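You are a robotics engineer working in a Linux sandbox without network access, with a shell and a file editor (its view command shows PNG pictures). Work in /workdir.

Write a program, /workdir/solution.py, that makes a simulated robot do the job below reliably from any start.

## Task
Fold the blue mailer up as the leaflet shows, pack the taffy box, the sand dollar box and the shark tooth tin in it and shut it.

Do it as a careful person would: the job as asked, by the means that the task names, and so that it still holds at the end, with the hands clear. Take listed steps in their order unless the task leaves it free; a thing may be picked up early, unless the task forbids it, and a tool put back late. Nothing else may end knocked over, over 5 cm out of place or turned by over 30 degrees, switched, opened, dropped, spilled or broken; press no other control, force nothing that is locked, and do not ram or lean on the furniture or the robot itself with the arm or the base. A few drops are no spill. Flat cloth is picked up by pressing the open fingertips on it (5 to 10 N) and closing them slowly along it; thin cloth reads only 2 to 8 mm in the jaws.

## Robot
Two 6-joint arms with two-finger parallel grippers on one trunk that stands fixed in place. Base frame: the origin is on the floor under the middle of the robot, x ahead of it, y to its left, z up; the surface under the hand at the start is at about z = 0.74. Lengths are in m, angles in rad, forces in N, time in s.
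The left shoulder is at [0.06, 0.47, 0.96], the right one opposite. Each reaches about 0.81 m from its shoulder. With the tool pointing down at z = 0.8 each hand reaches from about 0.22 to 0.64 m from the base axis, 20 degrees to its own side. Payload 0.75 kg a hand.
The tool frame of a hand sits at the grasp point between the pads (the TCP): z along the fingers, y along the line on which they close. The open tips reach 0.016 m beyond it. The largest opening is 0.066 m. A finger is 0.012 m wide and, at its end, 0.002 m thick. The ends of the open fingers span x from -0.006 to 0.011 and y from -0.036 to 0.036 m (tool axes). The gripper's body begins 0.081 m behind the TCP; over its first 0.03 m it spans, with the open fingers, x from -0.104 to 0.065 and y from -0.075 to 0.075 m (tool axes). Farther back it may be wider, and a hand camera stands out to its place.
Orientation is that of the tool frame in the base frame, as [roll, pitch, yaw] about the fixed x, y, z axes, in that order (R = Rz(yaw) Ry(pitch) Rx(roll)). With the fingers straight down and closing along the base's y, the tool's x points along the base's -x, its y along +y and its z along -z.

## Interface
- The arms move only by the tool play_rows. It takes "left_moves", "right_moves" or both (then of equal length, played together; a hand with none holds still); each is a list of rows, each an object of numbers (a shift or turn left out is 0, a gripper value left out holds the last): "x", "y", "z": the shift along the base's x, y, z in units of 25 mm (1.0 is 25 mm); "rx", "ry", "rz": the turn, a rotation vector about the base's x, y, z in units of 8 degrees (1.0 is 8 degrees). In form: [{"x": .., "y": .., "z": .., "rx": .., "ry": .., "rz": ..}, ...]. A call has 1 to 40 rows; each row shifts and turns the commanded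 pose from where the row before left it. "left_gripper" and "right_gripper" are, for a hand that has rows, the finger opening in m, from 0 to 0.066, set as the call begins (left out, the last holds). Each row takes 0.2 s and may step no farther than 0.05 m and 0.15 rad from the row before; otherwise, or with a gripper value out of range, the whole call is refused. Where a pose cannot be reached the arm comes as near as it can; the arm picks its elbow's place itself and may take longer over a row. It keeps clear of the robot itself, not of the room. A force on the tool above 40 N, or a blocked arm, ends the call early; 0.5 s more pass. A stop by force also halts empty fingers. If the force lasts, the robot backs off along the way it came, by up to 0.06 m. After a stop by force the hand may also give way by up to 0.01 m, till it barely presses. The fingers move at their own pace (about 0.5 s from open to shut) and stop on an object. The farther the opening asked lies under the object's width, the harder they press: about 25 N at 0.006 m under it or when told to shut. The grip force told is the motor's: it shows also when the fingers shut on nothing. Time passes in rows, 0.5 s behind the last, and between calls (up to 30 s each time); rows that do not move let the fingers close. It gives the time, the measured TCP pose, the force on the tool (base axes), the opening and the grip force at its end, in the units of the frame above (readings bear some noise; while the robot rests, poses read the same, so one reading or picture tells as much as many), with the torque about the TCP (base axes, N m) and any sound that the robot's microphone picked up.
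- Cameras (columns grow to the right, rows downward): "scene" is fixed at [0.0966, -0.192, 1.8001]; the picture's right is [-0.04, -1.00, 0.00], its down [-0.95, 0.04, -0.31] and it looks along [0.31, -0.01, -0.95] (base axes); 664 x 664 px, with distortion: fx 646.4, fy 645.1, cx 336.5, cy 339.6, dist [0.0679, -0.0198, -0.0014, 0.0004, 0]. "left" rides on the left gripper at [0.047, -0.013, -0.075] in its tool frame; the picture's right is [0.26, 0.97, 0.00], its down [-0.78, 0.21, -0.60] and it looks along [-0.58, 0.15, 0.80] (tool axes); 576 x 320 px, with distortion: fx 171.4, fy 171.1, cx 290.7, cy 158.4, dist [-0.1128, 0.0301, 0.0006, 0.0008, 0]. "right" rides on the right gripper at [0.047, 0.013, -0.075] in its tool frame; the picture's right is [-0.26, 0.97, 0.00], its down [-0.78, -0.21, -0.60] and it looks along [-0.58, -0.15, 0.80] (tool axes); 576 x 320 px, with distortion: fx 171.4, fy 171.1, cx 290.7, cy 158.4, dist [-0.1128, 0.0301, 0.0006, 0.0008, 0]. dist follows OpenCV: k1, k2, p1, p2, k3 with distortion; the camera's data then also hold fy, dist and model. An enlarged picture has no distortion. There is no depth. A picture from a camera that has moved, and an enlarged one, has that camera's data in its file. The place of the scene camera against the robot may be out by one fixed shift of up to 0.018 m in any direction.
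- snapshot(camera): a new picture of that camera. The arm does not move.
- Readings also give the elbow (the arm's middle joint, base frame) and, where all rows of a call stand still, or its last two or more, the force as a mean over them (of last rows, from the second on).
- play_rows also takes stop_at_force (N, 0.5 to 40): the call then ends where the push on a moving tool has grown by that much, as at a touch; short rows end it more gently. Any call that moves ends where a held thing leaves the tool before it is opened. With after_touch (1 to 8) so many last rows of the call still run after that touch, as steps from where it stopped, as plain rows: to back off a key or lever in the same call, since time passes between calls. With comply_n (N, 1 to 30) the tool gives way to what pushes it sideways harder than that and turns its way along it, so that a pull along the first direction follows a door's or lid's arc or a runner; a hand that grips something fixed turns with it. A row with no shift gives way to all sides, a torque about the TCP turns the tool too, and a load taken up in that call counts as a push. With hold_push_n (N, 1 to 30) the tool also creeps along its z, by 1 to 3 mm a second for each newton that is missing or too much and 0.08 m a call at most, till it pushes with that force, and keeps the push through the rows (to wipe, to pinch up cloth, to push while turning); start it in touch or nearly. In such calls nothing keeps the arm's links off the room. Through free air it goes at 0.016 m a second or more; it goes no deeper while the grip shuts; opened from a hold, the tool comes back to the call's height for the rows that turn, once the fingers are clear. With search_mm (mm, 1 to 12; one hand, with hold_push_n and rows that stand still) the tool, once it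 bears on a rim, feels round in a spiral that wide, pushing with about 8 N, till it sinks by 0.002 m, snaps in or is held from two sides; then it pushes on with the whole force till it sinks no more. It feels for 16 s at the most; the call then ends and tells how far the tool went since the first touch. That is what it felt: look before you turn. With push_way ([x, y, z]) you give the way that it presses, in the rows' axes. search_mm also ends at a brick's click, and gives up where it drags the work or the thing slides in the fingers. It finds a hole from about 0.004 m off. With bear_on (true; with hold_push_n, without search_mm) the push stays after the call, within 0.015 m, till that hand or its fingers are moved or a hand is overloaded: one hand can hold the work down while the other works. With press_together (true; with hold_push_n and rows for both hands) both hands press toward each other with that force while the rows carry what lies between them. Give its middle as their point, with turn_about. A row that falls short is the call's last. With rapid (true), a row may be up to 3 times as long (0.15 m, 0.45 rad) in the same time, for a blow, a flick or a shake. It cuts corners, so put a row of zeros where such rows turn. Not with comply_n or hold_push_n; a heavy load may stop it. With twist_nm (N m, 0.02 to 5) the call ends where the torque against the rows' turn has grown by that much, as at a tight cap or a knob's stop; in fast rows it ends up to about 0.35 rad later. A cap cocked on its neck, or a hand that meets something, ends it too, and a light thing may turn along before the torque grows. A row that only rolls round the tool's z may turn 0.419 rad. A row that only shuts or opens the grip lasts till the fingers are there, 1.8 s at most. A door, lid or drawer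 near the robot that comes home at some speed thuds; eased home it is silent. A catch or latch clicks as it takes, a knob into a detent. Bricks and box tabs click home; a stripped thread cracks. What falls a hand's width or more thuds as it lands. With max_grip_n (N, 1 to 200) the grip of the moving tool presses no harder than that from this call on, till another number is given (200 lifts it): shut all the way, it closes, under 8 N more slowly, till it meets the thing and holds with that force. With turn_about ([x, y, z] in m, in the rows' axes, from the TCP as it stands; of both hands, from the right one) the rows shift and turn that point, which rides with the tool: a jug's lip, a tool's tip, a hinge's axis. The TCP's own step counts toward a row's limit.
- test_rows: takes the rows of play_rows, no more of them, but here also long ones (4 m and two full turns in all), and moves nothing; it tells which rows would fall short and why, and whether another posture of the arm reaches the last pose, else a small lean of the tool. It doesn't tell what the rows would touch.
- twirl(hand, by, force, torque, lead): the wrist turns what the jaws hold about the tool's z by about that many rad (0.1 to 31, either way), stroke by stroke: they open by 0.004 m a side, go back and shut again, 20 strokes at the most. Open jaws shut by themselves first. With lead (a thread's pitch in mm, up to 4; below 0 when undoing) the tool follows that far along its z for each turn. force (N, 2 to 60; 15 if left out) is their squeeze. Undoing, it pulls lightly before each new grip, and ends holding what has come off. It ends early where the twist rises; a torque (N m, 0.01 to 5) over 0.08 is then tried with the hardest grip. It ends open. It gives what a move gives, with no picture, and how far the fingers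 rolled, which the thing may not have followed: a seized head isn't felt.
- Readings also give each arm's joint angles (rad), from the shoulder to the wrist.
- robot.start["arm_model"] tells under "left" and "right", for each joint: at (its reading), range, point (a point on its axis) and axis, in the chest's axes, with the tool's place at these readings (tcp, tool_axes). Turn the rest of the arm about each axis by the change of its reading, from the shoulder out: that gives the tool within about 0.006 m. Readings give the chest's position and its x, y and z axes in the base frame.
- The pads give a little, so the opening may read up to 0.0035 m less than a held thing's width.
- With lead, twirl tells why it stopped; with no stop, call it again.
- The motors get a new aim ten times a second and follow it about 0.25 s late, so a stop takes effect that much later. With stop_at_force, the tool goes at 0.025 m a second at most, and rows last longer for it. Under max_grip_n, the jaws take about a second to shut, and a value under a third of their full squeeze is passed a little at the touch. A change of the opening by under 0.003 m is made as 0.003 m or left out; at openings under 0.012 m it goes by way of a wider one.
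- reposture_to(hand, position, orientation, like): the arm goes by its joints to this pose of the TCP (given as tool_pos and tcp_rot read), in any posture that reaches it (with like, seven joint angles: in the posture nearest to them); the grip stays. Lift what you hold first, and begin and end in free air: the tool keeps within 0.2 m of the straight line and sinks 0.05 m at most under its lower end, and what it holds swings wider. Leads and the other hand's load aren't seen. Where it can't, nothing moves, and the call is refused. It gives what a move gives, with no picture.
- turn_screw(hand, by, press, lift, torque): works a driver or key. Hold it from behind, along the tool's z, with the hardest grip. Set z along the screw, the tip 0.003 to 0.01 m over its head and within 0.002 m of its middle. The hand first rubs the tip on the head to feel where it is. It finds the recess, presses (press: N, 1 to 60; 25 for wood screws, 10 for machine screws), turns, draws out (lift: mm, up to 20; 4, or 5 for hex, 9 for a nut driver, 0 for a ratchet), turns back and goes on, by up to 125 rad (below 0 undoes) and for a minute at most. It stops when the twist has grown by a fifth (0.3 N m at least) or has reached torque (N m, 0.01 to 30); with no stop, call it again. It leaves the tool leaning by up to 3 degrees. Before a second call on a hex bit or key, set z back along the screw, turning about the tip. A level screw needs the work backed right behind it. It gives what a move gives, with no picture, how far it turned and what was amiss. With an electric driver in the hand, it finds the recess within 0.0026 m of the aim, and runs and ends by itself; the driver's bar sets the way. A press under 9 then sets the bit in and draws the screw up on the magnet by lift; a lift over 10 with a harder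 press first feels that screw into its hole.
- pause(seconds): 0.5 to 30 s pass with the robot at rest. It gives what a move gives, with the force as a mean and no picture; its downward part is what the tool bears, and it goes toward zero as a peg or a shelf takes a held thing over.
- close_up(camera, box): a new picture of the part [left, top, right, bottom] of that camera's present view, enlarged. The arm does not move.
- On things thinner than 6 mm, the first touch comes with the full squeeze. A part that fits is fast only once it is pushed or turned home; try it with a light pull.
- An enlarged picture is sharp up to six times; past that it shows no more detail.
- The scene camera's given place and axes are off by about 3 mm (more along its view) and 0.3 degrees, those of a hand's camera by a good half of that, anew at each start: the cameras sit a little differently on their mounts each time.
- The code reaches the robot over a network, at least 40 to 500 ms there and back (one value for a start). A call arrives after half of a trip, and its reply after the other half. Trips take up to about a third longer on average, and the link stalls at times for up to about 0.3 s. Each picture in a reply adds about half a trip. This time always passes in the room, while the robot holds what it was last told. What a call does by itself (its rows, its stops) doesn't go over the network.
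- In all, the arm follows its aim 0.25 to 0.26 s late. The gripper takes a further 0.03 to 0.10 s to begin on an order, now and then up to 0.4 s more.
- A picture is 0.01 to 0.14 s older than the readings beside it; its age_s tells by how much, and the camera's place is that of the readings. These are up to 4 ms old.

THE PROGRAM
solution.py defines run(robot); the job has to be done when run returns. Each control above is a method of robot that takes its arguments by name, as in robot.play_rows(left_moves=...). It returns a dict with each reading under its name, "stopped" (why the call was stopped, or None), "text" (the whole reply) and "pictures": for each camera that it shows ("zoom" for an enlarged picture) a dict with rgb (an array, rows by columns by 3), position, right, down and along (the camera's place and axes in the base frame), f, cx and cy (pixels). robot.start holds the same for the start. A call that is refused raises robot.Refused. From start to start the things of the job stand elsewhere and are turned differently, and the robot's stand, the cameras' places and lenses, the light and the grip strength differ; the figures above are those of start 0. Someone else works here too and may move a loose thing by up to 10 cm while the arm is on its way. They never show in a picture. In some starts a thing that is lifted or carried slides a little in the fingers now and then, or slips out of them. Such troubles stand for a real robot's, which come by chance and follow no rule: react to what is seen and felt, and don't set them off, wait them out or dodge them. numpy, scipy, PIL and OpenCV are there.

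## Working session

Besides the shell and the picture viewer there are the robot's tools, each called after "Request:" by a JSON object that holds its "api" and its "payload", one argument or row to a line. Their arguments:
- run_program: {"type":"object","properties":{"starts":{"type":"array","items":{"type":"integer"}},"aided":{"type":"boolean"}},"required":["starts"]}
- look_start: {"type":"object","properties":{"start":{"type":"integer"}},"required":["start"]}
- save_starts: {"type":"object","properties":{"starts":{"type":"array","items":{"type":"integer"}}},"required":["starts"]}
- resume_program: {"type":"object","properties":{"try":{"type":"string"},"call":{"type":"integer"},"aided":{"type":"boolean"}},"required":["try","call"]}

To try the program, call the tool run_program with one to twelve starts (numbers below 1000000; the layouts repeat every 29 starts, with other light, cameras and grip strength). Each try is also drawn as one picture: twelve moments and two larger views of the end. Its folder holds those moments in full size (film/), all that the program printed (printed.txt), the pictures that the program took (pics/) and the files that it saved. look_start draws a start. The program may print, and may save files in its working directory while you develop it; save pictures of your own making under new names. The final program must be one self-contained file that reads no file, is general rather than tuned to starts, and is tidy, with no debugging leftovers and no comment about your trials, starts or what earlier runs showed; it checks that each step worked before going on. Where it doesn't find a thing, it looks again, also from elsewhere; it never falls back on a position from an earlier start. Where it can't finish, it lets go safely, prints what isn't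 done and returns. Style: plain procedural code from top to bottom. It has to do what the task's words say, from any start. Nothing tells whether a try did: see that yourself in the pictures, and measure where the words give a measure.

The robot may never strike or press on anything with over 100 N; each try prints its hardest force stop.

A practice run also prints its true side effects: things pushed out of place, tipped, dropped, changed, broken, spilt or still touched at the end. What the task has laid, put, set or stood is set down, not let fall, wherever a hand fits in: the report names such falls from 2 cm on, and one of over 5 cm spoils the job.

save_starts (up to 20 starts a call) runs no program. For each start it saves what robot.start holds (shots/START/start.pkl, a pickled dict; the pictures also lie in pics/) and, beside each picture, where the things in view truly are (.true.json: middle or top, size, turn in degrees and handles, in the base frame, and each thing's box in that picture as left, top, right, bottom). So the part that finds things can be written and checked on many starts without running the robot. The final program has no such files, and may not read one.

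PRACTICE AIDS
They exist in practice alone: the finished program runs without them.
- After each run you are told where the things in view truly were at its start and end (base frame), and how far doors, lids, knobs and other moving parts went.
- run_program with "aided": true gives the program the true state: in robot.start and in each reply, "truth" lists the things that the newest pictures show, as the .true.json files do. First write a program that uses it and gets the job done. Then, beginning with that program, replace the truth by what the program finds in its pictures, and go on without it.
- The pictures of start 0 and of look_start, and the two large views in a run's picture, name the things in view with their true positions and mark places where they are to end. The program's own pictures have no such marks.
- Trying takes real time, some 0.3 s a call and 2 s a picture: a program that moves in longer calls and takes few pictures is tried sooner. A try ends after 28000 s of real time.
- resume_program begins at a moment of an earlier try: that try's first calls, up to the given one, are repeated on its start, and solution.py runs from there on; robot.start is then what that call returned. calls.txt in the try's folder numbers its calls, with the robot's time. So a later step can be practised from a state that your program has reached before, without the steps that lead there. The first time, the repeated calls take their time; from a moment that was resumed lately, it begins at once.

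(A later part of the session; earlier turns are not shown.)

```bash
cd /workdir && cat items.py find.py
```

```text
def strain(hand, p, R):
    """How ill a pose suits the arm; over 1 it is out of bounds."""
    q = inverse(hand, p, R)
    wrist = p - 0.2 * R[:, 2]
    return max(np.linalg.norm(wrist - shoulder(hand)) / 0.588, q[1] / 1.16, abs(q[3]) / 2.2, abs(q[5]) / 2.85, q[4] / 2.1,
               1.25 - q[4], 0.22 / max(np.linalg.norm(wrist[:2] - shoulder(hand)[:2]), 0.01), 0.21 / max(wrist[0], 0.01))


def grasp_pose(place, R, height=0.0):
    return place + (height + 0.006) * UP - R @ SHUT_TIP / 1000, R


def choose_grasp(hand, place, yaws, tilts):
    """Of the axes that can reach an item, those that are upright and keep the hand on its near side; or None."""
    corners = np.array([(0, 75, -85), (0, -75, -85), (65, 0, -80), (-104, 0, -95)]) / 1000
    best = (np.inf, None)
    for yaw, tilt in grid(yaws, tilts):
        R = about("z", yaw) @ about("y", -tilt) @ DOWN
        if max(strain(hand, *grasp_pose(place, R, height)) for height in (0, 0.07)) < 1:
            cost = abs(tilt) + 4 * abs(inverse(hand, *grasp_pose(place, R))[5]) \
                + 600 * max(0, place[0] + (corners @ R[0]).max() - 0.54)
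            best = min(best, (cost, R, tilt), key=lambda grasp: grasp[0])
    return best[1:]


def locate(name):
    for leans in ((-14, 10, 30), (-25, 0, 20, 42)):
        if S["items"].get(name) is None:
            views = [coloured(view) for view in survey(leans)]
            S["items"][name] = find_item(name, views, REGION)
    if S["items"][name] is None:
        raise Upset(name + " is not on the table")
    return S["items"][name]


def hand_for(place):
    return "left" if place[1] > 0 else "right"


def look_closely(name, hand):
    """Look at an item from just above it; true if it still lies where it was taken to lie."""
    place, yaw = S["items"][name]
    wait(0.5)
    view = hand_view(hand)
    keep(name[:4], [view])  #dev
    found = S["items"][name] = find_item(name, [coloured(view)], square(place, 0.12, 0.006))
    log(' ', name, 'seen', found and ((found[0] - place) * 1e3).round(), itemoff(name))  #dev
    return found is not None and np.linalg.norm(found[0] - place) < 0.025


def pull_nearer(name, hand):
    """Press on an item that lies too far off to be grasped, and slide it toward the shoulder."""
    place, s = S["items"][name][0], SIDE[hand]
    way = unit((shoulder(hand) - place) * (1, 1, 0))
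    choices = [chisel(np.degrees(np.arctan2(-way[1], -way[0])) + turn * s, elevation, -s)
               for turn, elevation in grid((0, 15, 30), range(30, 80, 5))]
    R = min(choices, key=lambda R: max(strain(hand, *grasp_pose(place + d * way, R, height))
                                       for d, height in grid((0, 0.08), (0.01, 0.08))))
    pose = lambda d, height, force=0: (*grasp_pose(S["items"][name][0] + d * way, R, THICK - 0.005 + height),
                                       force * (0.5 * way * (d > 0) - UP))
    log('  pull', np.degrees(np.arcsin(-R[2, 2])).round(), np.degrees(inverse(hand, *pose(0, 0)[:2])).round(), np.degrees(inverse(hand, *pose(0.08, 0)[:2])).round())  #dev
    glide({hand: pose(0, 0.06)}, grip={hand: 0})
    if look_closely(name, hand):
        move({hand: [pose(0, 0.008)]})
        trim(hand)
        move({hand: [pose(0, 0), pose(0, 0, 6), pose(0.01, 0, 6), pose(0.08, 0, 6), pose(0.08, 0.003)]}, step=0.008)
        S["items"][name] = S["items"][name][0] + 0.07 * way, S["items"][name][1]
        log('  pulled', itemoff(name))  #dev
    rise(hand)


def in_fingers(name, hand):
    return -0.006 < S["reply"][hand + "_grip_width"] - ITEMS[name][1] < 0.004


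def check_held(name, hand):
    if not in_fingers(name, hand):
        raise Upset(name + " is not in the fingers")


def pick(name, tilts):
    """Take an item off the table; tilts gives, for a hand, the leans of the tool that will do."""
    for _ in range(6):
        place, yaw = locate(name)
        hand = hand_for(place)
        yaws = yaw + np.arange(0, 360, {TAFFY: 180, SAND: 90, TIN: 15}[name])
        R, *tilt = choose_grasp(hand, place, yaws, tilts(hand))
        if R is None:
            pull_nearer(name, hand)
            continue
        glide({hand: grasp_pose(place, R, 0.07)}, grip={hand: OPEN})
        if not look_closely(name, hand):
            continue
        place, now = S["items"].pop(name)
        period = 180 if name == TAFFY else 90
        twist = (now - yaw + period / 2) % period - period / 2
        if abs(twist) > 20:
            S["items"][name] = place, now
            continue
        R = about("z", twist) @ R
        move({hand: [grasp_pose(place, R, 0.022)]})
        trim(hand)
        move({hand: [grasp_pose(place, R)]}, step=0.008)
        move({hand: [grasp_pose(place, R)] * 6}, grip={hand: 0}, max_grip_n=9)
        show('gripped', hand)  #dev
        check_held(name, hand)
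        S["held"] = name, hand, place, R
        move({hand: [grasp_pose(place, R, 0.028)]}, step=0.012)
        check_held(name, hand)
        return hand, tilt[0]
    raise Upset(name + " can't be grasped")


def obstruction(name, places):
    """How far an item at these places reaches into the room that the folding takes."""
    half = ITEMS[name].max() / 2
    in_lane = np.minimum(0.4 - np.abs(places[..., 1]), 0.09 - np.abs(places[..., 0] - 0.375))
    return half + np.maximum(in_lane, 0.3 - np.linalg.norm(places - WORK, axis=-1))


def parking_place(name, hand, tilt):
    """A bare spot on that hand's side, out of the way of the folding, and the axes with which to reach it."""
    half, s = ITEMS[name].max() / 2, SIDE[hand]
    places = np.c_[REGION, np.full(len(REGION), TABLE)]
    places = places[(s * places[:, 1] > 0.15) & (np.linalg.norm(places - shoulder(hand), axis=1) < 0.62)]
    spots = places[:, None] + np.r_[ring(half + 0.02, 0), ring(half / 2, 0)]
    bare = np.max([lookup(view["wood"], project(view, spots)) for view in S["views"]], 0)
    for other, place in S["were"].items():
        bare = np.maximum(bare, np.linalg.norm(spots - place, axis=2) < ITEMS[other].max() / 2 + 0.025)
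    cost = 4 * (1 - bare.mean(1)) + 10 * np.maximum(0, obstruction(name, places)) \
        + np.linalg.norm(places[:, :2] - (0.37, 0.42 * s), axis=1)
    for other, found in S["items"].items():
        if found is not None and other != name:
            cost += 30 * np.maximum(0, half + ITEMS[other].max() / 2 + 0.045 - np.linalg.norm(places - found[0], axis=1))
    yaws = {TAFFY: (0, 180), SAND: (0, 90, 180, 270), TIN: range(0, 360, 30)}[name]
    for place in places[cost.argsort()]:
        R = choose_grasp(hand, place, yaws, [tilt])[0]
        if R is not None:
            return place, R
    raise Upset("there is no place for the " + name)


def put_down(name, hand, place, R):
    glide({hand: grasp_pose(place, R, 0.03)})
    check_held(name, hand)
    move({hand: [grasp_pose(place, R, 0.01)]})
    trim(hand)
    move({hand: [(*grasp_pose(place, R), -UP)]}, step=0.004)
    S["held"] = None
    move({hand: [grasp_pose(place, R)] * 2}, grip={hand: OPEN}, max_grip_n=200)
    move({hand: [grasp_pose(place, R, 0.07)]})
    S["items"][name] = place, yaw_of(about("z", -90) @ R[:, [1, 0, 2]])


def park(name):
    """Set an item aside, if it lies where the folding needs the room."""
    if obstruction(name, locate(name)[0]) < -0.03:
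        return True
    hand, tilt = pick(name, lambda hand: range(-35, 36, 5))
    put_down(name, hand, *parking_place(name, hand, tilt))
    parked = look_closely(name, hand)
    glide({hand: lookout(hand)})
    return parked


def seen_inside(name, pictures):
    spots = S["box"][0] + grid(around(0, 0.056, 0.004), around(0, 0.028, 0.004), [0]) @ S["box"][1].T
    marks = item_marks(name, 0.003 + THICK * (name != TAFFY))[:1]
    score, place, _ = best_place([coloured(view) for view in pictures], marks, spots[:, :2], [0])
    log(' ', name, 'inside %.2f' % score, local(place).round(), truthof(name))  #dev
    return score > 0.5


def pack(name):
    """Lay the taffy box on the mailer's floor, the two small things side by side on it."""
    if name not in S["items"] and seen_inside(name, look()):
        return True
    u, base = {TAFFY: (0, 3), SAND: (-29, 19), TIN: (29, 19)}[name]
    far = lambda hand: np.linalg.norm((at((u, 0, 0), DOWN)[0] - shoulder(hand))[:2]) - 0.572
    hand, tilt = pick(name, lambda hand: [-np.clip(300 * far(hand), 0, 15)])
    s = -SIDE[hand]
    R = about("z", 90 - 90 * s) @ about("y", -tilt) @ DOWN
    glide({hand: at((215 * s, -50, 38), R)})
    glance()
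    move({hand: [at(point, R) for point in ((205 * s, -50, 83), (u, -50, 80), (u, -20, 71), (u, -8, base + 26))]}, step=0.02)
    check_held(name, hand)
    trim(hand)
    move({hand: [at((u, -3, base + 10), R), at((u, -2, base + 7), R)]}, step=0.005)
    show('down', hand)  #dev
    S["held"], opening = None, min(OPEN, S["reply"][hand + "_grip_width"] + 0.007)
    move({hand: [at((u, -2, base + 8), R)] * 3}, grip={hand: opening}, max_grip_n=200)
    move({hand: [at(point, R) for point in ((u, -3, base + 20), (u, -15, 66), (u, -50, 80), (150 * s, -50, 95))]}, step=0.015)
    withdraw()
    return seen_inside(name, look())


TAFFY, SAND, TIN = "taffy box", "sand dollar box", "shark tooth tin"
ITEMS = {TAFFY: np.array([0.110, 0.045]), SAND: np.array([0.052, 0.052]), TIN: np.array([0.053, 0.053])}
THICK = 0.016
REGION = grid(around(0.47, 0.32, 0.008), around(0, 0.6, 0.008))


def coloured(view):
    """The corrected view with maps of the items' colours, which are judged against that of the wood."""
    view = corrected(view)
    colour = np.log(cv2.GaussianBlur(view["rgb"], (0, 0), 0.7).astype(np.float32) + 5)
    pixels = project(view, np.c_[REGION, np.full(len(REGION), TABLE)])
    pixels = pixels[lookup(view["tone"], pixels) < -0.13].astype(int)
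    wood = np.median(colour[pixels[:, 1], pixels[:, 0]], 0) if len(pixels) > 20 else np.log([185, 155, 110])
    red, light, blue = np.moveaxis(colour - wood, 2, 0)
    red, blue = red - light, blue - light
    view["yellow"] = ramp(0.3 * np.minimum(light, 0) - blue, 0.08, 0.2) * ramp(red, -0.16, -0.1)
    view["pink"] = ramp(blue, 0.2, 0.32) * ramp(red, -0.1, -0.03) * ramp(light, -0.9, -0.6)
    view["cream"] = ramp(light, 0.1, 0.25) * ramp(blue, 0.06, 0.14)
    view["slate"] = ramp(blue, 0.15, 0.28) * ramp(red, -0.08, -0.16) * ramp(light, 0.3, 0.1)
    view["solid"] = np.maximum(view["yellow"], ramp(blue, 0.1, 0.3))
    view["wood"] = (1 - view["yellow"]) * ramp(blue, 0.2, 0.12) * ramp(red, -0.12, -0.07)
    return view


def ring(radius, height, corners=False):
    angles = np.radians(np.arange(0, 360, 15))
    points = np.c_[np.cos(angles), np.sin(angles)]
    if corners:
        points /= np.abs(points).max(1, keepdims=True)
    return np.c_[points * radius, np.full(len(points), height)]


def item_marks(name, base=0):
    """The marks of an item's top."""
    marks = [({TAFFY: "pink", SAND: "cream", TIN: "yellow"}[name], ring(0.014, base + THICK), 1)]
    return marks + [("slate", ring(0.0255, base + THICK), 1.3)] * (name == SAND)


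def find_item(name, views, places):
    """Place and yaw of an item that lies on the table at one of these places, or None."""
    half, corners = ITEMS[name] / 2, name != TIN
    for _ in range(3):
        marks = item_marks(name) + [("wood", ring(np.linalg.norm(half) + 0.01, THICK / 2), 1.1)]
        score, place, _ = best_place(views, marks, places, [0])
        if score < 0.3:
            return None
        places = places[np.linalg.norm(places - place[:2], axis=1) > 0.04]
        yaws = {TAFFY: range(0, 180, 10), SAND: range(0, 90, 10), TIN: [0]}[name]
        for reach, step, margin in ((half[0] - 0.01, 0.004, 0.005), (0.004, 0.001, 0.002)):
            points = np.concatenate([ring(half + side * margin, height, corners)
                                     for side in (-1, 1) for height in (0, THICK)])
            marks = [("pink" if name == TAFFY else "solid", points, np.repeat([2, -2], len(points) // 2))]
            score, place, yaw = best_place(views, marks, square(place, reach, step), yaws)
            yaws = around(yaw, 8 * corners, 2)
        if score > 0.1:
            return place, yaw
    return None
```

```bash
cd /workdir && cat see.py
```

```text
def mount(hand):
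    """Nominal place and axes of a hand's camera in its tool frame."""
    s = SIDE[hand]
    axes = np.array([[0.2560 * s, 0.9667, 0], [-0.7762, 0.2055 * s, -0.5960], [-0.5761, 0.1528 * s, 0.8030]]).T
    return np.array([0.047, -0.0128 * s, -0.0758]), Rotation.from_matrix(axes).as_matrix()


def ramp(values, low, high):
    return np.clip((values - low) / (high - low), 0, 1)


def as_view(name, picture):
    """A picture with its camera's data and its maps of blue against the warm tone of the wood."""
    view = dict(picture, name=name, axes=np.array([picture["right"], picture["down"], picture["along"]]).T)
    red, _, blue = np.moveaxis(picture["rgb"].astype(np.float32), 2, 0)
    view["contrast"], view["tone"] = blue - red, (blue - red) / (blue + red + 30)
    view["card"] = ramp(view["tone"], 0.14, 0.24) - ramp(view["tone"], -0.06, -0.14)
    if name in SIDE:
        place, axes = mount(name)
        R = Rotation.from_matrix(view["axes"] @ axes.T).as_matrix()
        view["q"] = inverse(name, view["position"] - R @ place, R, near=S["arm"][name]["q"])
    return view


def hand_view(hand):
    return as_view(hand, S["robot"].snapshot(camera=hand)["pictures"][hand])


def scene_view(centre, width):
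    """An enlarged picture of the scene camera, about that wide at that place."""
    scene = S["scene"]
    size = np.array(scene["rgb"].shape[1::-1])
    half = min(size.min() / 2 - 1, width / 2 * scene["f"] / np.linalg.norm(centre - scene["position"]))
    middle = np.clip(project(scene, centre), half, size - half)
    box = [int(k) for k in np.r_[middle - half, middle + half]]
    return as_view("scene", S["robot"].close_up(camera="scene", box=box)["pictures"]["zoom"])


def corrected(view, error=None):
    """The view with its camera where the calibration puts it."""
    name = view["name"]
    e = S["error"][name] if error is None else error
    if name == "scene":
        return dict(view, position=view["position"] + e[:3], axes=rot(e[3:]) @ view["axes"])
    p, R = true_pose(name, view["q"], e)
    place, axes = mount(name)
    return dict(view, position=p + R @ (place + e[12:15]), axes=R @ rot(e[15:]) @ axes)


def project(view, points):
    d = (points - view["position"]) @ view["axes"]
    z = np.maximum(d[..., 2], 0.35 * np.hypot(d[..., 0], d[..., 1]) + 1e-6)
    x, y = d[..., 0] / z, d[..., 1] / z
    k1, k2, p1, p2 = view.get("dist", np.zeros(4))[:4]
    r2 = x * x + y * y
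    k = 1 + k1 * r2 + k2 * r2 * r2
    x, y = x * k + 2 * p1 * x * y + p2 * (r2 + 2 * x * x), y * k + p1 * (r2 + 2 * y * y) + 2 * p2 * x * y
    return np.stack([view["f"] * x + view["cx"], view.get("fy", view["f"]) * y + view["cy"]], -1)


def lookup(image, pixels):
    return map_coordinates(image, [pixels[..., 1], pixels[..., 0]], order=1)


def grid(*ranges):
    return np.stack(np.meshgrid(*ranges, indexing="ij"), -1).reshape(-1, len(ranges))


def around(middle, reach, step):
    return middle + step * np.arange(-round(reach / step), round(reach / step) + 1)


def best_place(views, marks, places, yaws):
    """Score, place and yaw at which a thing's marks (a map's name, points on the thing, weights) are all seen best."""
    best = (-np.inf,)
    places = np.c_[places, np.full(len(places), TABLE)]
    for yaw in yaws:
        spots = [(key, places[:, None] + points @ about("z", yaw).T, weights) for key, points, weights in marks]
        seen = np.array([np.min([(lookup(view[key], project(view, points)) * weights).mean(1)
                                 for key, points, weights in spots], 0) for view in views])
        score = (seen * np.abs(seen)).sum(0)
        top = (score > score.max() - 0.01) & (np.abs(places - places[score.argmax()]).max(1) < 0.03)
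        best = max(best, (score.max(), places[top].mean(0), yaw), key=lambda found: found[0])
    return best


def square(centre, reach, step):
    return grid(around(centre[0], reach, step), around(centre[1], reach, step))


def draw_blank():
    """The mailer's panels: the panel each hangs on, the way out from its crease, that crease, its outline (mm)."""
    both = lambda half: half + [(-u, v) for u, v in half]
    panels = {"floor": (None, (0, 1), 0, both([(88.3, -51.5), (88.3, 51.5)])),
              "front": ("floor", (0, -1), 51.5, both([(84.8, -109.5), (84.8, -51.5)])),
              "back": ("floor", (0, 1), 51.5, both([(84.8, 51.5), (84.8, 109.5)])),
              "lid": ("back", (0, 1), 109.5, both([(77, 109.5), (77, 209.1)])),
              "tuck": ("lid", (0, 1), 209.1, both([(72.3, 209.1), (72.3, 239), (70.5, 246.5), (65.7, 254),
                                                   (58, 258.8), (50, 260.3)]))}
    ear = np.array([(84.8, 54.7), (128, 54.7), (131.8, 58.8), (131.8, 91.2), (107, 105.8), (84.8, 107.3)])
    wing = [(77, 112), (92.5, 116.5), (101.5, 123), (109, 131), (119.5, 145), (125.6, 154.5), (125.6, 185), (77, 202.8)]
    for side in SIDE:
        for name, parent, outline in (
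                ("front ear", "front", ear * (1, -1)), ("back ear", "back", ear), ("wing", "lid", wing),
                ("outer wall", "floor", [(88.3, -53), (88.3, 53), (146.3, 53), (146.3, -53)]),
                ("wall top", side + " outer wall", [(146.3, -49.3), (146.3, 49.3), (153.1, 49), (153.1, -49)]),
                ("inner wall", side + " wall top", [(153.1, -49), (153.1, 49), (208.8, 45.5), (208.8, -45.5)])):
            panels[side + " " + name] = (parent, (-SIDE[side], 0), outline[0][0], np.array(outline) * (-SIDE[side], 1))
    return {name: (parent, np.array([*out, 0.0]), crease / 1000, ConvexHull(np.array(outline) / 1000))
            for name, (parent, out, crease, outline) in panels.items()}


PANELS = draw_blank()


def within(hull, points):
    return (points[:, :2] @ hull.equations[:, :2].T + hull.equations[:, 2]).max(1) <= 0


def sample_blank():
    """Points along the panels' edges (panel, point, way out, is a crease) and over their faces (panel, point)."""
    edges, faces = [], []
    spots = grid(around(0, 0.21, 0.01), around(0.075, 0.19, 0.01), [0])
    for k, (_, _, _, hull) in enumerate(PANELS.values()):
        faces += [(k, spot) for spot in spots[within(hull, spots)]]
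        for (a, b), line in zip(hull.points[hull.simplices], hull.equations):
            count = int(np.linalg.norm(b - a) / 0.006)
            edges += [(k, np.r_[a + (b - a) * (i + 0.5) / count, 0], np.r_[line[:2], 0]) for i in range(count)]
    panel, point, out = map(np.array, zip(*edges))
    crease = np.any([within(hull, point + 0.0005 * out) for *_, hull in PANELS.values()], 0)
    return (panel, point, out, crease), tuple(map(np.array, zip(*faces)))


EDGES, FACES = sample_blank()


def panel_poses(box, angles):
    """Axes and origin of every panel's middle plane."""
    poses = {None: (box[1], box[0] + 0.0015 * UP)}
    for name, (parent, out, crease, _) in PANELS.items():
        R, origin = poses[parent]
        Q = R @ rot(np.radians(angles.get(name, 0)) * np.array([out[1], -out[0], 0]))
        poses[name] = Q, origin + (R - Q) @ out * crease
    return tuple(map(np.array, zip(*list(poses.values())[1:])))


def turned(poses, panel, vectors):
    return np.einsum("nij,nj->ni", poses[0][panel], vectors)


def placed(poses, panel, points):
    return turned(poses, panel, points) + poses[1][panel]


def covered(poses, eye, rays, names=PANELS):
    """Which rays from the eye meet one of these panels."""
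    hit = np.zeros(len(rays), bool)
    for R, origin, (name, (*_, hull)) in zip(*poses, PANELS.items()):
        if name in names:
            start, way = (eye - origin) @ R, rays @ R
            far = -start[2] / (way[:, 2] + 1e-12)
            hit |= (far > 0) & within(hull, start + far[:, None] * way)
    return hit


def match_outline(view, poses, reach):
    """Pair the model's outline against the table with the edges seen within reach (m) of it."""
    panel, point, out, crease = EDGES
    spot, outward, normal = placed(poses, panel, point), turned(poses, panel, out), poses[0][panel][:, :, 2]
    ray = spot - view["position"]
    aside = np.cross(np.cross(outward, normal), ray)
    aside *= (np.sign((aside * outward).sum(1)) / (np.linalg.norm(aside, axis=1) + 1e-12))[:, None]
    skin = 0.0015 * np.where(crease[:, None], aside, -np.sign((ray * normal).sum(1))[:, None] * normal)
    free = ~covered(poses, view["position"], ray + 0.004 * aside)
    panel, spot, aside, along = panel[free], (spot + skin)[free], aside[free], np.cross(outward, normal)[free]
    pixel = project(view, spot)
    across = (project(view, spot + 0.001 * along) - pixel)[:, ::-1] * (1, -1)
    across /= np.linalg.norm(across, axis=1, keepdims=True) + 1e-12
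    per_mm = ((project(view, spot + 0.001 * aside) - pixel) * across).sum(1)
    across, per_mm = across * np.sign(per_mm)[:, None], np.abs(per_mm) + 1e-3
    steps = around(0, 4 + min(45, np.max(per_mm, initial=0) * reach * 1000 + 1), 0.5)
    line = pixel[:, None] + steps[:, None] * across[:, None]
    contrast, card = lookup(view["contrast"], line), lookup(view["card"], line)
    drop = contrast[:, 4:-8] - contrast[:, 8:-4]
    near = np.abs(steps[6:-6]) <= per_mm[:, None] * reach * 1000 + 0.5
    good = (card[:, :-12] > 0.5) & (card[:, 12:] < -0.5) & near & (drop > 10)
    good[:, 1:-1] &= (drop[:, 1:-1] >= drop[:, :-2]) & (drop[:, 1:-1] > drop[:, 2:])
    good[:, [0, -1]] = False
    seen = good.any(1)
    k = (drop * good).argmax(1)[seen]
    a, b, c = (drop[seen, k + i] for i in (-1, 0, 1))
    offset = steps[6:-6][k] + 0.25 * (a - c) / (a - 2 * b + c)
    panel, across = panel[seen], across[seen]
    point = np.einsum("nji,nj->ni", poses[0][panel], spot[seen] - poses[1][panel])
    return panel, point, pixel[seen] + offset[:, None] * across, across / (0.5 * per_mm[seen, None] + 0.4)


def settle(model, spread, reaches):
    """Adjust a model (numbers -> views and panel poses) till its outline lies on the edges seen."""
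    def misses(x):
        views, poses = model(x * spread)
        return np.concatenate([((project(view, placed(poses, panel, point)) - pixel) * scale).sum(1)
                               for view, (panel, point, pixel, scale) in zip(views, matches)])

    x = np.zeros(len(spread))
    for reach in reaches:
        views, poses = model(x * spread)
        matches = [match_outline(view, poses, reach) for view in views]
        miss = misses(x)
        slope = np.array([misses(x + d) - miss for d in 0.01 * np.eye(len(x))]) * 100
        weighted = 0.25 * slope / (1 + (miss / (reach * 300)) ** 2)
        step = -np.linalg.solve(weighted @ slope.T + np.eye(len(x)), weighted @ miss + x)
        x = x + step
    return x * spread, np.abs(miss + step @ slope), matches


def shifted(box, x):
    return box[0] + (x[0], x[1], 0), about("z", x[2]) @ box[1]


def yaw_of(R):
    return np.degrees(np.arctan2(R[1, 0], R[0, 0]))


def search_mailer(views, angles, centre, reach, yaws):
    """The pose near centre at which the mailer, with its hinges at these angles, lies on most blue."""
    points = placed(panel_poses((np.zeros(3), np.eye(3)), angles), *FACES)[::3]
    for step, turn in ((0.025, 15), (0.008, 4)):
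        _, centre, yaw = best_place(views, [("card", points, 1)], square(centre, reach, step), yaws)
        reach, yaws = step, around(yaw, 12, 4)
    return centre, about("z", yaw)


def calibrate(views, reaches):
    """Find the arms' and the cameras' errors, and the blank's pose, from views of the flat blank."""
    arm = np.r_[np.radians([0.5, 0.7, 0.7, 3, 3, 3]), [0.001] * 3, [0.0035] * 3, [0.002] * 3, [0.0035] * 3]
    spread = np.r_[arm, arm, [0.01] * 3, [0.005] * 3, 0.05, 0.05, 20]
    errors = lambda x: {"left": x[:18], "right": x[18:36], "scene": x[36:42]}
    model = lambda x: ([corrected(view, errors(x)[view["name"]]) for view in views],
                       panel_poses(shifted(S["box"], x[42:]), {}))
    x, miss, matches = settle(model, spread, reaches)
    S["error"], S["box"] = errors(x), shifted(S["box"], x[42:])
    return miss, matches


def blue_under(views, poses, flap, others):
    """How much blue, less wood, the panels of a flap cover in the views where the other panels don't."""
    panel, point = (part[np.isin(np.array(list(PANELS))[FACES[0]], flap)] for part in FACES)
    spots, normals = placed(poses, panel, point), poses[0][panel][:, :, 2]
    total = -3 * (spots[:, 2] < TABLE - 0.008).sum()
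    for view in views:
        rays = spots - view["position"]
        facing = np.abs((rays * normals).sum(1)) / np.linalg.norm(rays, axis=1)
        total += (lookup(view["card"], project(view, spots)) * facing)[~covered(poses, view["position"], rays, others)].sum()
    return total


def scan_hinge(views, box, angles, name, expected):
    """The hinge's angle at which its flap accounts best for the blue that the other panels leave over."""
    flap = [name]
    for other, (parent, *_) in PANELS.items():
        flap += [other] * (parent in flap)
    doubt = 0.08 + 16 * sum(PANELS[part][3].volume for part in flap)
    score = lambda angle: blue_under(views, panel_poses(box, dict(angles, **{name: angle})), flap,
                                     set(PANELS) - set(flap)) - doubt * abs(angle - expected)
    return max(expected + 6 * np.arange(round((-36 - expected) / 6), round((126 - expected) / 6)), key=score)


def fit_mailer(views, box, expected, changed, loose):
    """Fit the mailer to the views: its pose, its hinges' angles, the share of it on wood, and the blue it covers."""
    angles, free = dict(expected), list(dict.fromkeys(changed + loose))
    bent = lambda x: dict(angles, **{name: angles[name] + d for name, d in zip(free, x[3:])})
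    for _ in range(4):
        angles.update({name: expected[name] for name in loose if name not in changed})
        for name in changed * min(2, len(changed)):
            angles[name] = scan_hinge(views, box, angles, name, expected[name])
        x, _, _ = settle(lambda x: (views, panel_poses(shifted(box, x), bent(x))),
                         np.r_[0.015, 0.015, 8, [8] * len(free)], (0.02, 0.015, 0.01, 0.006, 0.004, 0.003, 0.003))
        box, angles = shifted(box, x), bent(x)
        if np.hypot(x[0], x[1]) < 0.003 and abs(x[2]) < 1:
            break
    poses, names = panel_poses(box, angles), list(PANELS)
    card = np.concatenate([lookup(view["card"], project(view, placed(poses, *FACES))) for view in views])
    return box, angles, (1 + (card < -0.5).sum()) / (1 + (np.abs(card) > 0.5).sum()), \
        sum(blue_under(views, poses, [name], names[:k]) for k, name in enumerate(names))


def loose_hinges():
    """The creased hinges that nothing holds in place yet."""
    standing = [side for side in SIDE if S["angles"].get(side + " inner wall", 0) > 70]
    held = [side + part for side in standing for part in (" front ear", " back ear", " outer wall", " wall top", " inner wall")]
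    return [name for name in S["angles"] if name not in held + ["front", "back"] * bool(standing)]


def look(expected=None):
    """Measure the mailer's pose and its hinges; those that are expected to have changed are sought widely."""
    wait(0.5)
    pictures = [hand_view(hand) for hand in SIDE] + [scene_view(S["box"][0] + S["box"][1] @ (0, 0.05, 0.05), 0.55)]
    keep('look', pictures, expected=expected)  #dev
    views, loose = [corrected(view) for view in pictures], loose_hinges()
    box, angles, changed = S["box"], dict(S["angles"], **(expected or {})), list(expected or {})
    S["box"], S["angles"], misfit, blue = fit_mailer(views, box, angles, changed, loose)
    fits = [misfit, blue]  #dev
    if misfit > 0.04:
        moved = search_mailer(views, angles, box[0], 0.15, around(yaw_of(box[1]), 60, 15))
        moved = fit_mailer(views, moved, angles, changed, loose)
        fits += moved[2:]  #dev
        if moved[2] < misfit and moved[3] > blue + 15:
            S["box"], S["angles"] = moved[:2]
    report(box, fits, changed, loose)  #dev
    return pictures
```

```bash
cd /workdir && ls runs | tail -15; sed -n '/STEP folding the left side/,/CKPT folding the right side/p' runs/055_start18/log.txt | cut -c1-210
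```

```text
054_start15
054_start21
054_start24
054_start27
054_start28
055_start10
055_start12
055_start15
055_start18
055_start2
055_start21
055_start24
055_start25
055_start3
055_start5
STEP folding the left side
  LOOK 28  err(-1.6 0.1 y0.9) moved 0 mis 0.0132 998 
   hold r tip [11 -6  3] d [-1 -1  0] F [-4  2 21] w0 box(-2 0 y1)  
  LOOK 29  err(-1.2 -0.8 y0.8) moved 2 mis 0.0421 689 0.0421 689 
   edge l tip [-209  -21    1] d [0 1 1] F [-13  -9   5] w66 box(-1 -1 y1)  
   pried l tip [-190  -21   46] d [2 1 2] F [-7 -1 -2] w66 box(-1 -1 y1)  lI=34 lT=15
   let go l tip [-225  -22   26] d [-3  0  1] F [ 0 -1  2] w66 box(-1 -1 y1)  lI=15 lT=1
   under l tip [-196  -23    4] d [ 1 -1  0] F [-3 -5  3] w36 box(-1 -1 y1)  
   up l tip [-76 -23 102] d [ 0 -1  1] F [-7 -7  3] w36 box(-1 -1 y1)  lBE=89 lI=26 lO=84 lT=9
   off l tip [-172    0   63] d [-2  0  1] F [-3 -7  5] w48 box(-1 -1 y1)  lBE=86 lI=16 lO=39 lT=3
  LOOK 30  err(-1.6 -0.7 y0.9) moved 1 mis 0.047 730 0.047 730 lO=40(+0) lI=19(+3) lFE=81(-9)
   o85 l tip [-98   0  83] d [-1  0  2] F [-7 -8  4] w48 box(-2 -1 y1)  lO=81
   roll102 l tip [-70  -3  53] d [-4 -3 -5] F [-5 -7  8] w48 box(-2 -1 y1)  lBE=90 lI=32 lO=90 lT=97
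   roll130 l tip [-48   2  29] d [-4  2 -2] F [-4 -3  5] w48 box(-2 -1 y1)  lI=38
   pinch l tip [-75   0  23] d [-2  0 -2] F [ 9  5 -2] w39 box(-4 -2 y1)  lI=47
   pinch l tip [-79  -1  21] d [-2 -1 -1] F [ 9  6 -3] w30 box(-5 -2 y-0)  lI=56
  STOP call 362 stopped in row 2 (left hand): the held thing left the tool; the commanded pose is now the measured one
   pinch l tip [-83   1  21] d [0 0 0] F [2 1 0] w21 box(-5 -1 y-0)  lI=83 lT=82
   pinch l tip [-83   1  21] d [2 1 3] F [-2 -1  2] w12 box(-1 -1 y-0)  lI=104 lT=71
   hard l tip [-83   1  21] d [2 1 3] F [5 4 4] w8 box(1 0 y-0)  lI=111
   eased l tip [-84   1  21] d [1 1 5] F [ 5  3 19] w8 box(0 -1 y-0)  
   hard l tip [-81   5  26] d [4 5 9] F [2 1 0] w8 box(3 5 y1)  
   eased l tip [-82   3  26] d [ 3  3 10] F [ 1  1 22] w8 box(2 3 y1) t1 lI=107
   hard l tip [-80   5  28] d [ 5  5 11] F [8 5 0] w8 box(4 6 y1)  
   eased l tip [-81   4  28] d [ 4  4 12] F [ 4  4 22] w8 box(3 5 y1) t1 lT=75
   off l tip [-81   4 108] d [4 4 8] F [ 0  1 -7] w40 box(4 6 y1)  lI=103
  LOOK 31  err(-1.3 -1.0 y0.8) moved 9 mis 0.0157 1.17e+03 lO=91(+1)
NOT DONE folding the left side
STEP folding the left side
  LOOK 32  err(-1.0 -0.8 y0.7) moved 0 mis 0.0155 822 
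   hold r tip [11 -6  3] d [-1 -1  0] F [-9  8 19] w0 box(-2 0 y1)  
  LOOK 33  err(-1.2 -0.6 y0.7) moved 1 mis 0.0925 542 0.0925 542 
   edge l tip [-194  -28    3] d [14 -6  3] F [-5 -6  2] w66 box(-1 -2 y1)  lT=78
   pried l tip [-178  -30   42] d [14 -8 -1] F [ 0  0 -6] w66 box(-1 -2 y1)  
   let go l tip [-223  -23   25] d [ 0 -1  0] F [1 2 4] w66 box(-1 -2 y1)  
   under l tip [-193  -25    3] d [ 4 -3  0] F [-3 -5  5] w36 box(-1 -2 y1)  
   up l tip [-73 -27 100] d [ 2 -5 -1] F [-8 -6  2] w36 box(-1 -2 y1)  
   off l tip [-171   -1   62] d [-1 -1  0] F [-4 -7  4] w48 box(-0 -2 y1)  
  LOOK 34 FAIL err(-1.0 -0.9 y0.7) moved 1 mis 0.0206 660 lO=90(+1) lI=15(-86)
   o85 l tip [-93  -3  82] d [ 3 -3  1] F [-6 -7  3] w48 box(-1 -1 y1)  
   roll102 l tip [-74  -5  45] d [ -8  -5 -13] F [-6 -6  4] w48 box(-1 -1 y1)  
   roll130 l tip [-49   2  24] d [-5  2 -6] F [-5 -4  3] w48 box(-1 -1 y1)  
   pinch l tip [-76  -3  17] d [-3 -3 -8] F [11  8 -6] w38 box(-1 -1 y1)  
   pinch l tip [-79  -3  17] d [-2 -3 -5] F [13  7 -6] w31 box(-1 -1 y1)  
   pinch l tip [-83  -3  15] d [-2 -3 -4] F [13  9 -6] w21 box(-1 -1 y1)  
   pinch l tip [-86  -3  14] d [-1 -3 -4] F [13  8 -6] w12 box(-2 -1 y1)  
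   hard l tip [-87  -3  14] d [-2 -3 -4] F [6 5 0] w8 box(-3 -1 y1)  
  TEXT 428 heard: click
   eased l tip [-87  -3  13] d [-2 -3 -3] F [-7 -4 24] w8 box(-3 -2 y1)  lI=100 lT=81
   off l tip [-86  -1  98] d [-1 -1 -2] F [ 0  0 -7] w40 box(-0 2 y1)  
  LOOK 35  err(-1.6 -0.3 y0.5) moved 3 mis 0.0158 1.15e+03 lO=90(+1)
CKPT folding the left side 437 t=733
STEP folding the right side
  LOOK 36  err(-1.8 -0.2 y0.9) moved 0 mis 0.017 1.07e+03 
   hold l tip [-11  -5   5] d [1 0 2] F [ 6  3 21] w0 box(0 1 y1)  
  LOOK 37  err(-1.4 -1.2 y0.8) moved 3 mis 0.101 627 0.101 627 rFE=81(-6) rBE=78(-9)
   edge r tip [209 -22   1] d [0 0 1] F [15 -9  4] w66 box(-2 -1 y1)  
   pried r tip [190 -22  45] d [-2  0  1] F [ 5  0 -3] w66 box(-2 -1 y1)  rI=33 rT=16
   let go r tip [223 -21  26] d [0 1 1] F [-1  3  4] w66 box(-2 -1 y1)  rI=14 rT=2
   under r tip [194 -22   4] d [-3  0  1] F [ 2 -6  5] w36 box(-2 -1 y1)  
   up r tip [ 75 -24 101] d [-1 -2  0] F [ 7 -6  3] w36 box(-3 -1 y1)  rI=25 rO=85 rT=10
   off r tip [170   0  62] d [0 0 0] F [ 3 -6  4] w48 box(-3 -1 y1)  rI=16 rO=40 rT=4
  LOOK 38  err(-1.6 -0.8 y0.7) moved 1 mis 0.0719 673 0.0719 673 rO=39(-0) rI=20(+4) rFE=76(-12) rBE=75(-11)
   o85 r tip [95 -1 82] d [-2 -1  1] F [ 6 -8  4] w48 box(-2 -1 y1)  rO=83
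   roll102 r tip [69 -4 50] d [ 4 -4 -8] F [ 4 -4  6] w48 box(-2 -1 y1)  rBE=90 rI=32 rO=90 rT=99
   roll130 r tip [48  2 28] d [ 4  2 -2] F [ 6 -5  5] w48 box(-1 -1 y1)  rI=37
   pinch r tip [76 -2 20] d [ 3 -2 -5] F [-10   7  -3] w39 box(0 -2 y1)  rI=49
   pinch r tip [78 -2 20] d [ 1 -2 -2] F [-11   7  -1] w30 box(0 -3 y2)  rI=59 rT=95
   pinch r tip [81 -1 19] d [ 0 -1  0] F [-6  5 -4] w19 box(-2 -2 y1)  rI=88 rT=80
  STOP call 473 stopped in row 2 (right hand): the held thing left the tool; the commanded pose is now the measured one
   pinch r tip [84 -1 19] d [0 0 0] F [-3  1  1] w11 box(-2 -2 y2)  rI=107 rT=70
   hard r tip [84 -1 20] d [0 0 0] F [-2  2  1] w8 box(-3 -2 y1)  rI=110
   eased r tip [84 -2 19] d [-1 -2  3] F [-7  3 18] w8 box(-3 -2 y1)  rI=108
   hard r tip [79  4 27] d [-6  4 10] F [-1  1  0] w8 box(-9 3 y1) t1 rI=102 rT=78
  TEXT 482 heard: click
   eased r tip [80  3 26] d [-5  3 10] F [-11   9  22] w9 box(-8 3 y1) t2 B=89 rI=99 rT=81
   off r tip [ 80   4 108] d [-5  4  8] F [-1  1 -6] w39 box(-9 5 y1)  Lid=-24
  LOOK 39  err(-1.7 -0.9 y1.0) moved 9 mis 0.0191 961 rO=84(-6)
CKPT folding the right side 493 t=823
```

```bash
cd /workdir && cat runs/055_start25/log.txt | cut -c1-260; cat runs/055_start25/printed.txt | tail -20; cat dry.py
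```

```text
STEP finding the things
cal box(0 0 y-0) 0.24 0.008 [64, 68, 69, 70, 74]
  taffy box err [ 0. -0.] y-1
  sand dollar box err [-1. -2.] y-1
  shark tooth tin err [-2. -2.] y0
CKPT finding the things 72 t=96
STEP setting the shark tooth tin aside
  shark tooth tin seen [-2. -2.  0.] err [ 0. -0.] y0
   gripped r tip [282 -37   6] d [-2  0  0] F [ 2 -3  5] w52 box(-0 -0 y-0)  
  shark tooth tin seen [-1. -0.  0.] err [-0. -1.] y0
CKPT setting the shark tooth tin aside 88 t=121
STEP setting the sand dollar box aside
  sand dollar box seen [0. 0. 0.] err [-1. -2.] y1
   gripped r tip [311  59   4] d [ 0  1 -2] F [0 2 5] w51 box(-0 -0 y-0)  
  sand dollar box seen [-1.  0.  0.] err [-1. -3.] y0
CKPT setting the sand dollar box aside 104 t=145
STEP setting the taffy box aside
  taffy box seen [0. 1. 0.] err [ 0. -1.] y-1
   gripped l tip [-230  224    4] d [ 0 -1 -2] F [-1 -2  4] w44 box(-0 0 y-0)  
  taffy box seen [ 1. -1.  0.] err [1. 1.] y-1
CKPT setting the taffy box aside 120 t=170
STEP laying the blank out
  LOOK 8  err(-0.1 0.3 y-0.2) moved 0 mis 0.000378 2.02e+03 
  to turn 79 [121. -48.   0.]
  SHORT call 126 right row 8 (row 8: the arm would meet the robot's body; short by 0.011 m and 0.017 rad)
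  SHORT call 127 right row 3 (row 3: the arm would meet the robot's body; short by 0.013 m and 0.0 rad)
  SHORT call 128 right row 1 (row 1: the arm would meet the robot's body; short by 0.017 m and 0.017 rad)
  SHORT call 129 right row 1 (row 1: the arm would meet the robot's body; short by 0.012 m and 0.017 rad)
   slid l tip [-72  64   5] d [0 0 0] F [ 0 -2  6] w0 box(-68 -63 y-50)  
   slid r tip [ -64 -191   24] d [0 0 0] F [1 2 3] w0 box(-68 -63 y-50)  
  File "<frozen runpy>", line 203, in _run_module_as_main
  File "<frozen runpy>", line 88, in _run_code
  File "solution.py", line 1569, in run
    try: _run(robot)
         ~~~~^^^^^^^
  File "solution.py", line 1548, in run
    insist("laying the blank out", withdraw, look, lay_out)
    ~~~~~~^^^^^^^^^^^^^^^^^^^^^^^^^^^^^^^^^^^^^^^^^^^^^^^^^
  File "solution.py", line 1522, in insist
    if [step() for step in steps][-1]:
        ~~~~^^
  File "solution.py", line 1084, in lay_out
    slide_blank((np.array([0.36, 0.03, TABLE]), about("z", 50 * np.sign(turn)) @ S["box"][1]))
    ~~~~~~~~~~~^^^^^^^^^^^^^^^^^^^^^^^^^^^^^^^^^^^^^^^^^^^^^^^^^^^^^^^^^^^^^^^^^^^^^^^^^^^^^^^
  File "solution.py", line 1069, in slide_blank
    move({hand: [(p + miss[hand], R, push)] for hand, (p, R, push) in now.items()}, step=0.006)
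                                                      ^^^^^^^^^^^^
ValueError: not enough values to unpack (expected 3, got 2)
# dry run of solution.py on an ideal robot: reports joint limits, reach, hand-to-hand gaps.  usage: python3 dry.py layout
import sys,os,pickle,glob,json,traceback,numpy as np
os.makedirs('/tmp/dry',exist_ok=True); src=open('/workdir/solution.py').read(); geo=open('/workdir/geo.py').read(); os.chdir('/tmp/dry'); open('log.txt','w').close()
G={'DRY':1}; exec(src,G); H=dict(G); exec(geo,H); S=G['S']; SIDE=G['SIDE']
from scipy.spatial.transform import Rotation
lay=int(sys.argv[1]); start=pickle.load(open(f'/workdir/shots/{lay}/start.pkl','rb')); T={}
for f in glob.glob(f'/workdir/shots/{lay}/pics/*.true.json'):
    d=json.load(open(f)); d=d if isinstance(d,list) else d.get('things',d)
    for x in d: T[x['name']]=x
STOP=sys.argv[2] if len(sys.argv)>2 else None
class Fake:
    Refused=RuntimeError
    def __init__(s): s.start=start; s.t=0; s.n=0; s.q=None; s.looks=0
    def init(s):
        s.cmd={h:S['arm'][h]['command'] for h in SIDE}; s.q={h:S['arm'][h]['q'].copy() for h in SIDE}; s.base={k:v for k,v in start.items() if k!='pictures'}; s.w={h:.066 for h in SIDE}
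    def reply(s):
        r=dict(s.base,stopped=None,text='heard: click' if any(f.name=='seat_tab' for f in traceback.extract_stack()) else '')
        for h,sg in SIDE.items():
            p,R=G['forward'](h,s.q[h]); q=s.q[h].copy(); q[[0,3,5]]*=-sg
            r[h+'_tool_pos']=p; r[h+'_tcp_rot']=Rotation.from_matrix(R).as_euler('xyz'); r[h+'_joint angles']=np.insert(q,2,0); r[h+'_grip_width']=s.w[h]
        return r
    def check(s,bad,hs,free):
        for h in hs:
            q=s.q[h]; p,R=s.cmd[h]; d=np.linalg.norm(p-.2*R[:,2]-G['shoulder'](h))
            for i in range(6):
                if not [-3.05,-1.81,0.035,-3.05,-1.83,-3.05][i]+.1<q[i]<[3.05,1.22,3.10,3.05,2.19,3.05][i]-.1: bad[h[0]+' q%d'%(i+1)]=int(np.degrees(q[i]))
            if abs(q[4])<.2: bad[h[0]+' q5~0']=int(np.degrees(q[4]))
            if d>.592: bad[h[0]+' reach']=round(d,3)
            w=p-.2*R[:,2]
            if w[0]<.21 and abs(w[1])<.3: bad[h[0]+' wristx']=round(w[0],3)
        P={h:G['true_pose'](h,s.q[h]+G['lag'](h,s.q[h],np.zeros(6))) for h in SIDE}; sh={h:H['placed'](H['hand_shape'](h,s.w[h]),*P[h]) for h in P}
        if np.linalg.norm(P['left'][0]-P['right'][0])<.3:
            g=H['gap'](*sh.values())
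            if g[0]*1e3<bad.get('gap',(8,))[0]: bad['gap']=(int(g[0]*1e3),g[1])
        for h in hs:
            X=np.concatenate([x for n,(x,e) in sh[h].items() if n[0]!='f'])
            if X[:,2].min()<.748: bad[h[0]+' low']=int((X[:,2].min()-.74)*1e3)
            if 'box' in S and (free or S['angles']):
                g=H['gap']({k:v for k,v in sh[h].items() if free or k[0]!='f'},s.shape())
                if g[0]*1e3<bad.get(h[0]+' box',(6 if free else 0,))[0]: bad[h[0]+' box']=(int(g[0]*1e3),g[1])
    def shape(s):
        key=(str(S['angles']),S['box'][0].tobytes(),S['box'][1].tobytes())
        if getattr(s,'key',0)!=key: s.key=key; s.sh=H['box_shape']({G['MINE'][k]:v for k,v in S['angles'].items()},S['box'])
        return s.sh
    def play_rows(s,**k):
        st=[f for f in traceback.extract_stack() if f.name not in('<module>','play_rows','g','order','move','<lambda>','insist','<listcomp>')]; free=st[-1].name in('glide','rise')
        hs=[h for h in SIDE if h+'_moves' in k]; bad={}; n=len(k[hs[0]+'_moves']); s.t+=.2*n+.9; s.n+=1
        for h in hs:
            s.w[h]=k.get(h+'_gripper',s.w[h])
            if k.get('max_grip_n')==9: s.w[h]=.048
        for i in range(n):
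            for h in hs:
                r=k[h+'_moves'][i]; p,R=s.cmd[h]; s.cmd[h]=p+.025*np.array([r.get(a,0) for a in 'xyz']),G['rot'](np.radians(8)*np.array([r.get('r'+a,0) for a in 'xyz']))@R
                s.q[h]=G['inverse'](h,*s.cmd[h],near=s.q[h])
            if i%2==0 or i==n-1: s.check(bad,hs,free and (i>1 or st[-1].name=='glide'))
        for h in hs: s.q[h]=s.q[h]+G['lag'](h,s.q[h],np.zeros(6))
        if bad: print(s.n,' '.join(f.name+':'+str(f.lineno) for f in st[-3:]),bad)
        return s.reply()
    def reposture_to(s,hand,position,orientation,like):
        if s.q is None: s.init()
        s.cmd[hand]=np.array(position),Rotation.from_euler('xyz',orientation).as_matrix(); s.q[hand]=G['inverse'](hand,*s.cmd[hand]); s.t+=3; return s.reply()
    def pause(s,seconds): s.t+=seconds+.3; return s.reply()
F=Fake()
def look(expected=None): S['angles'].update(expected or {}); F.t+=3; F.looks+=1; return []
def find_all():
    G['withdraw'](); m=T['blue mailer']; S['box']=np.array([*m['centre'][:2],.74]),G['about']('z',m['yaw']); S['gauge']=0
    D={'taffy box':(.5,.25),'sand dollar box':(.5,-.3),'shark tooth tin':(.4,-.33)}
    for n in G['ITEMS']: t=T.get(n,{'centre':D[n]}); S['items'][n]=np.array([*t['centre'][:2],.74]),t.get('yaw',0)
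    S['were']={n:S['items'][n][0] for n in G['ITEMS']}; S['views']=[dict(S['scene'],wood=np.ones((664,664)),position=np.array([.4,0,2.5]),axes=np.diag([1.,-1,-1]))]; return True
ins=G['insist']
def insist(what,*a):
    if STOP and STOP in what: raise SystemExit
    print('--',what,'t=%.0f'%F.t); ins(what,*a)
pp=G['parking_place']
def parking_place(*a): p=pp(*a); print('   park',a,p[0].round(3)); return p
G.update(seen_inside=lambda *a:True,look=look,find_all=find_all,look_closely=lambda *a:True,give=lambda *a:np.zeros(6),insist=insist,parking_place=parking_place)
G['run'](F); print('dry: calls',F.n,'looks',F.looks,'time %.0f'%F.t)
```

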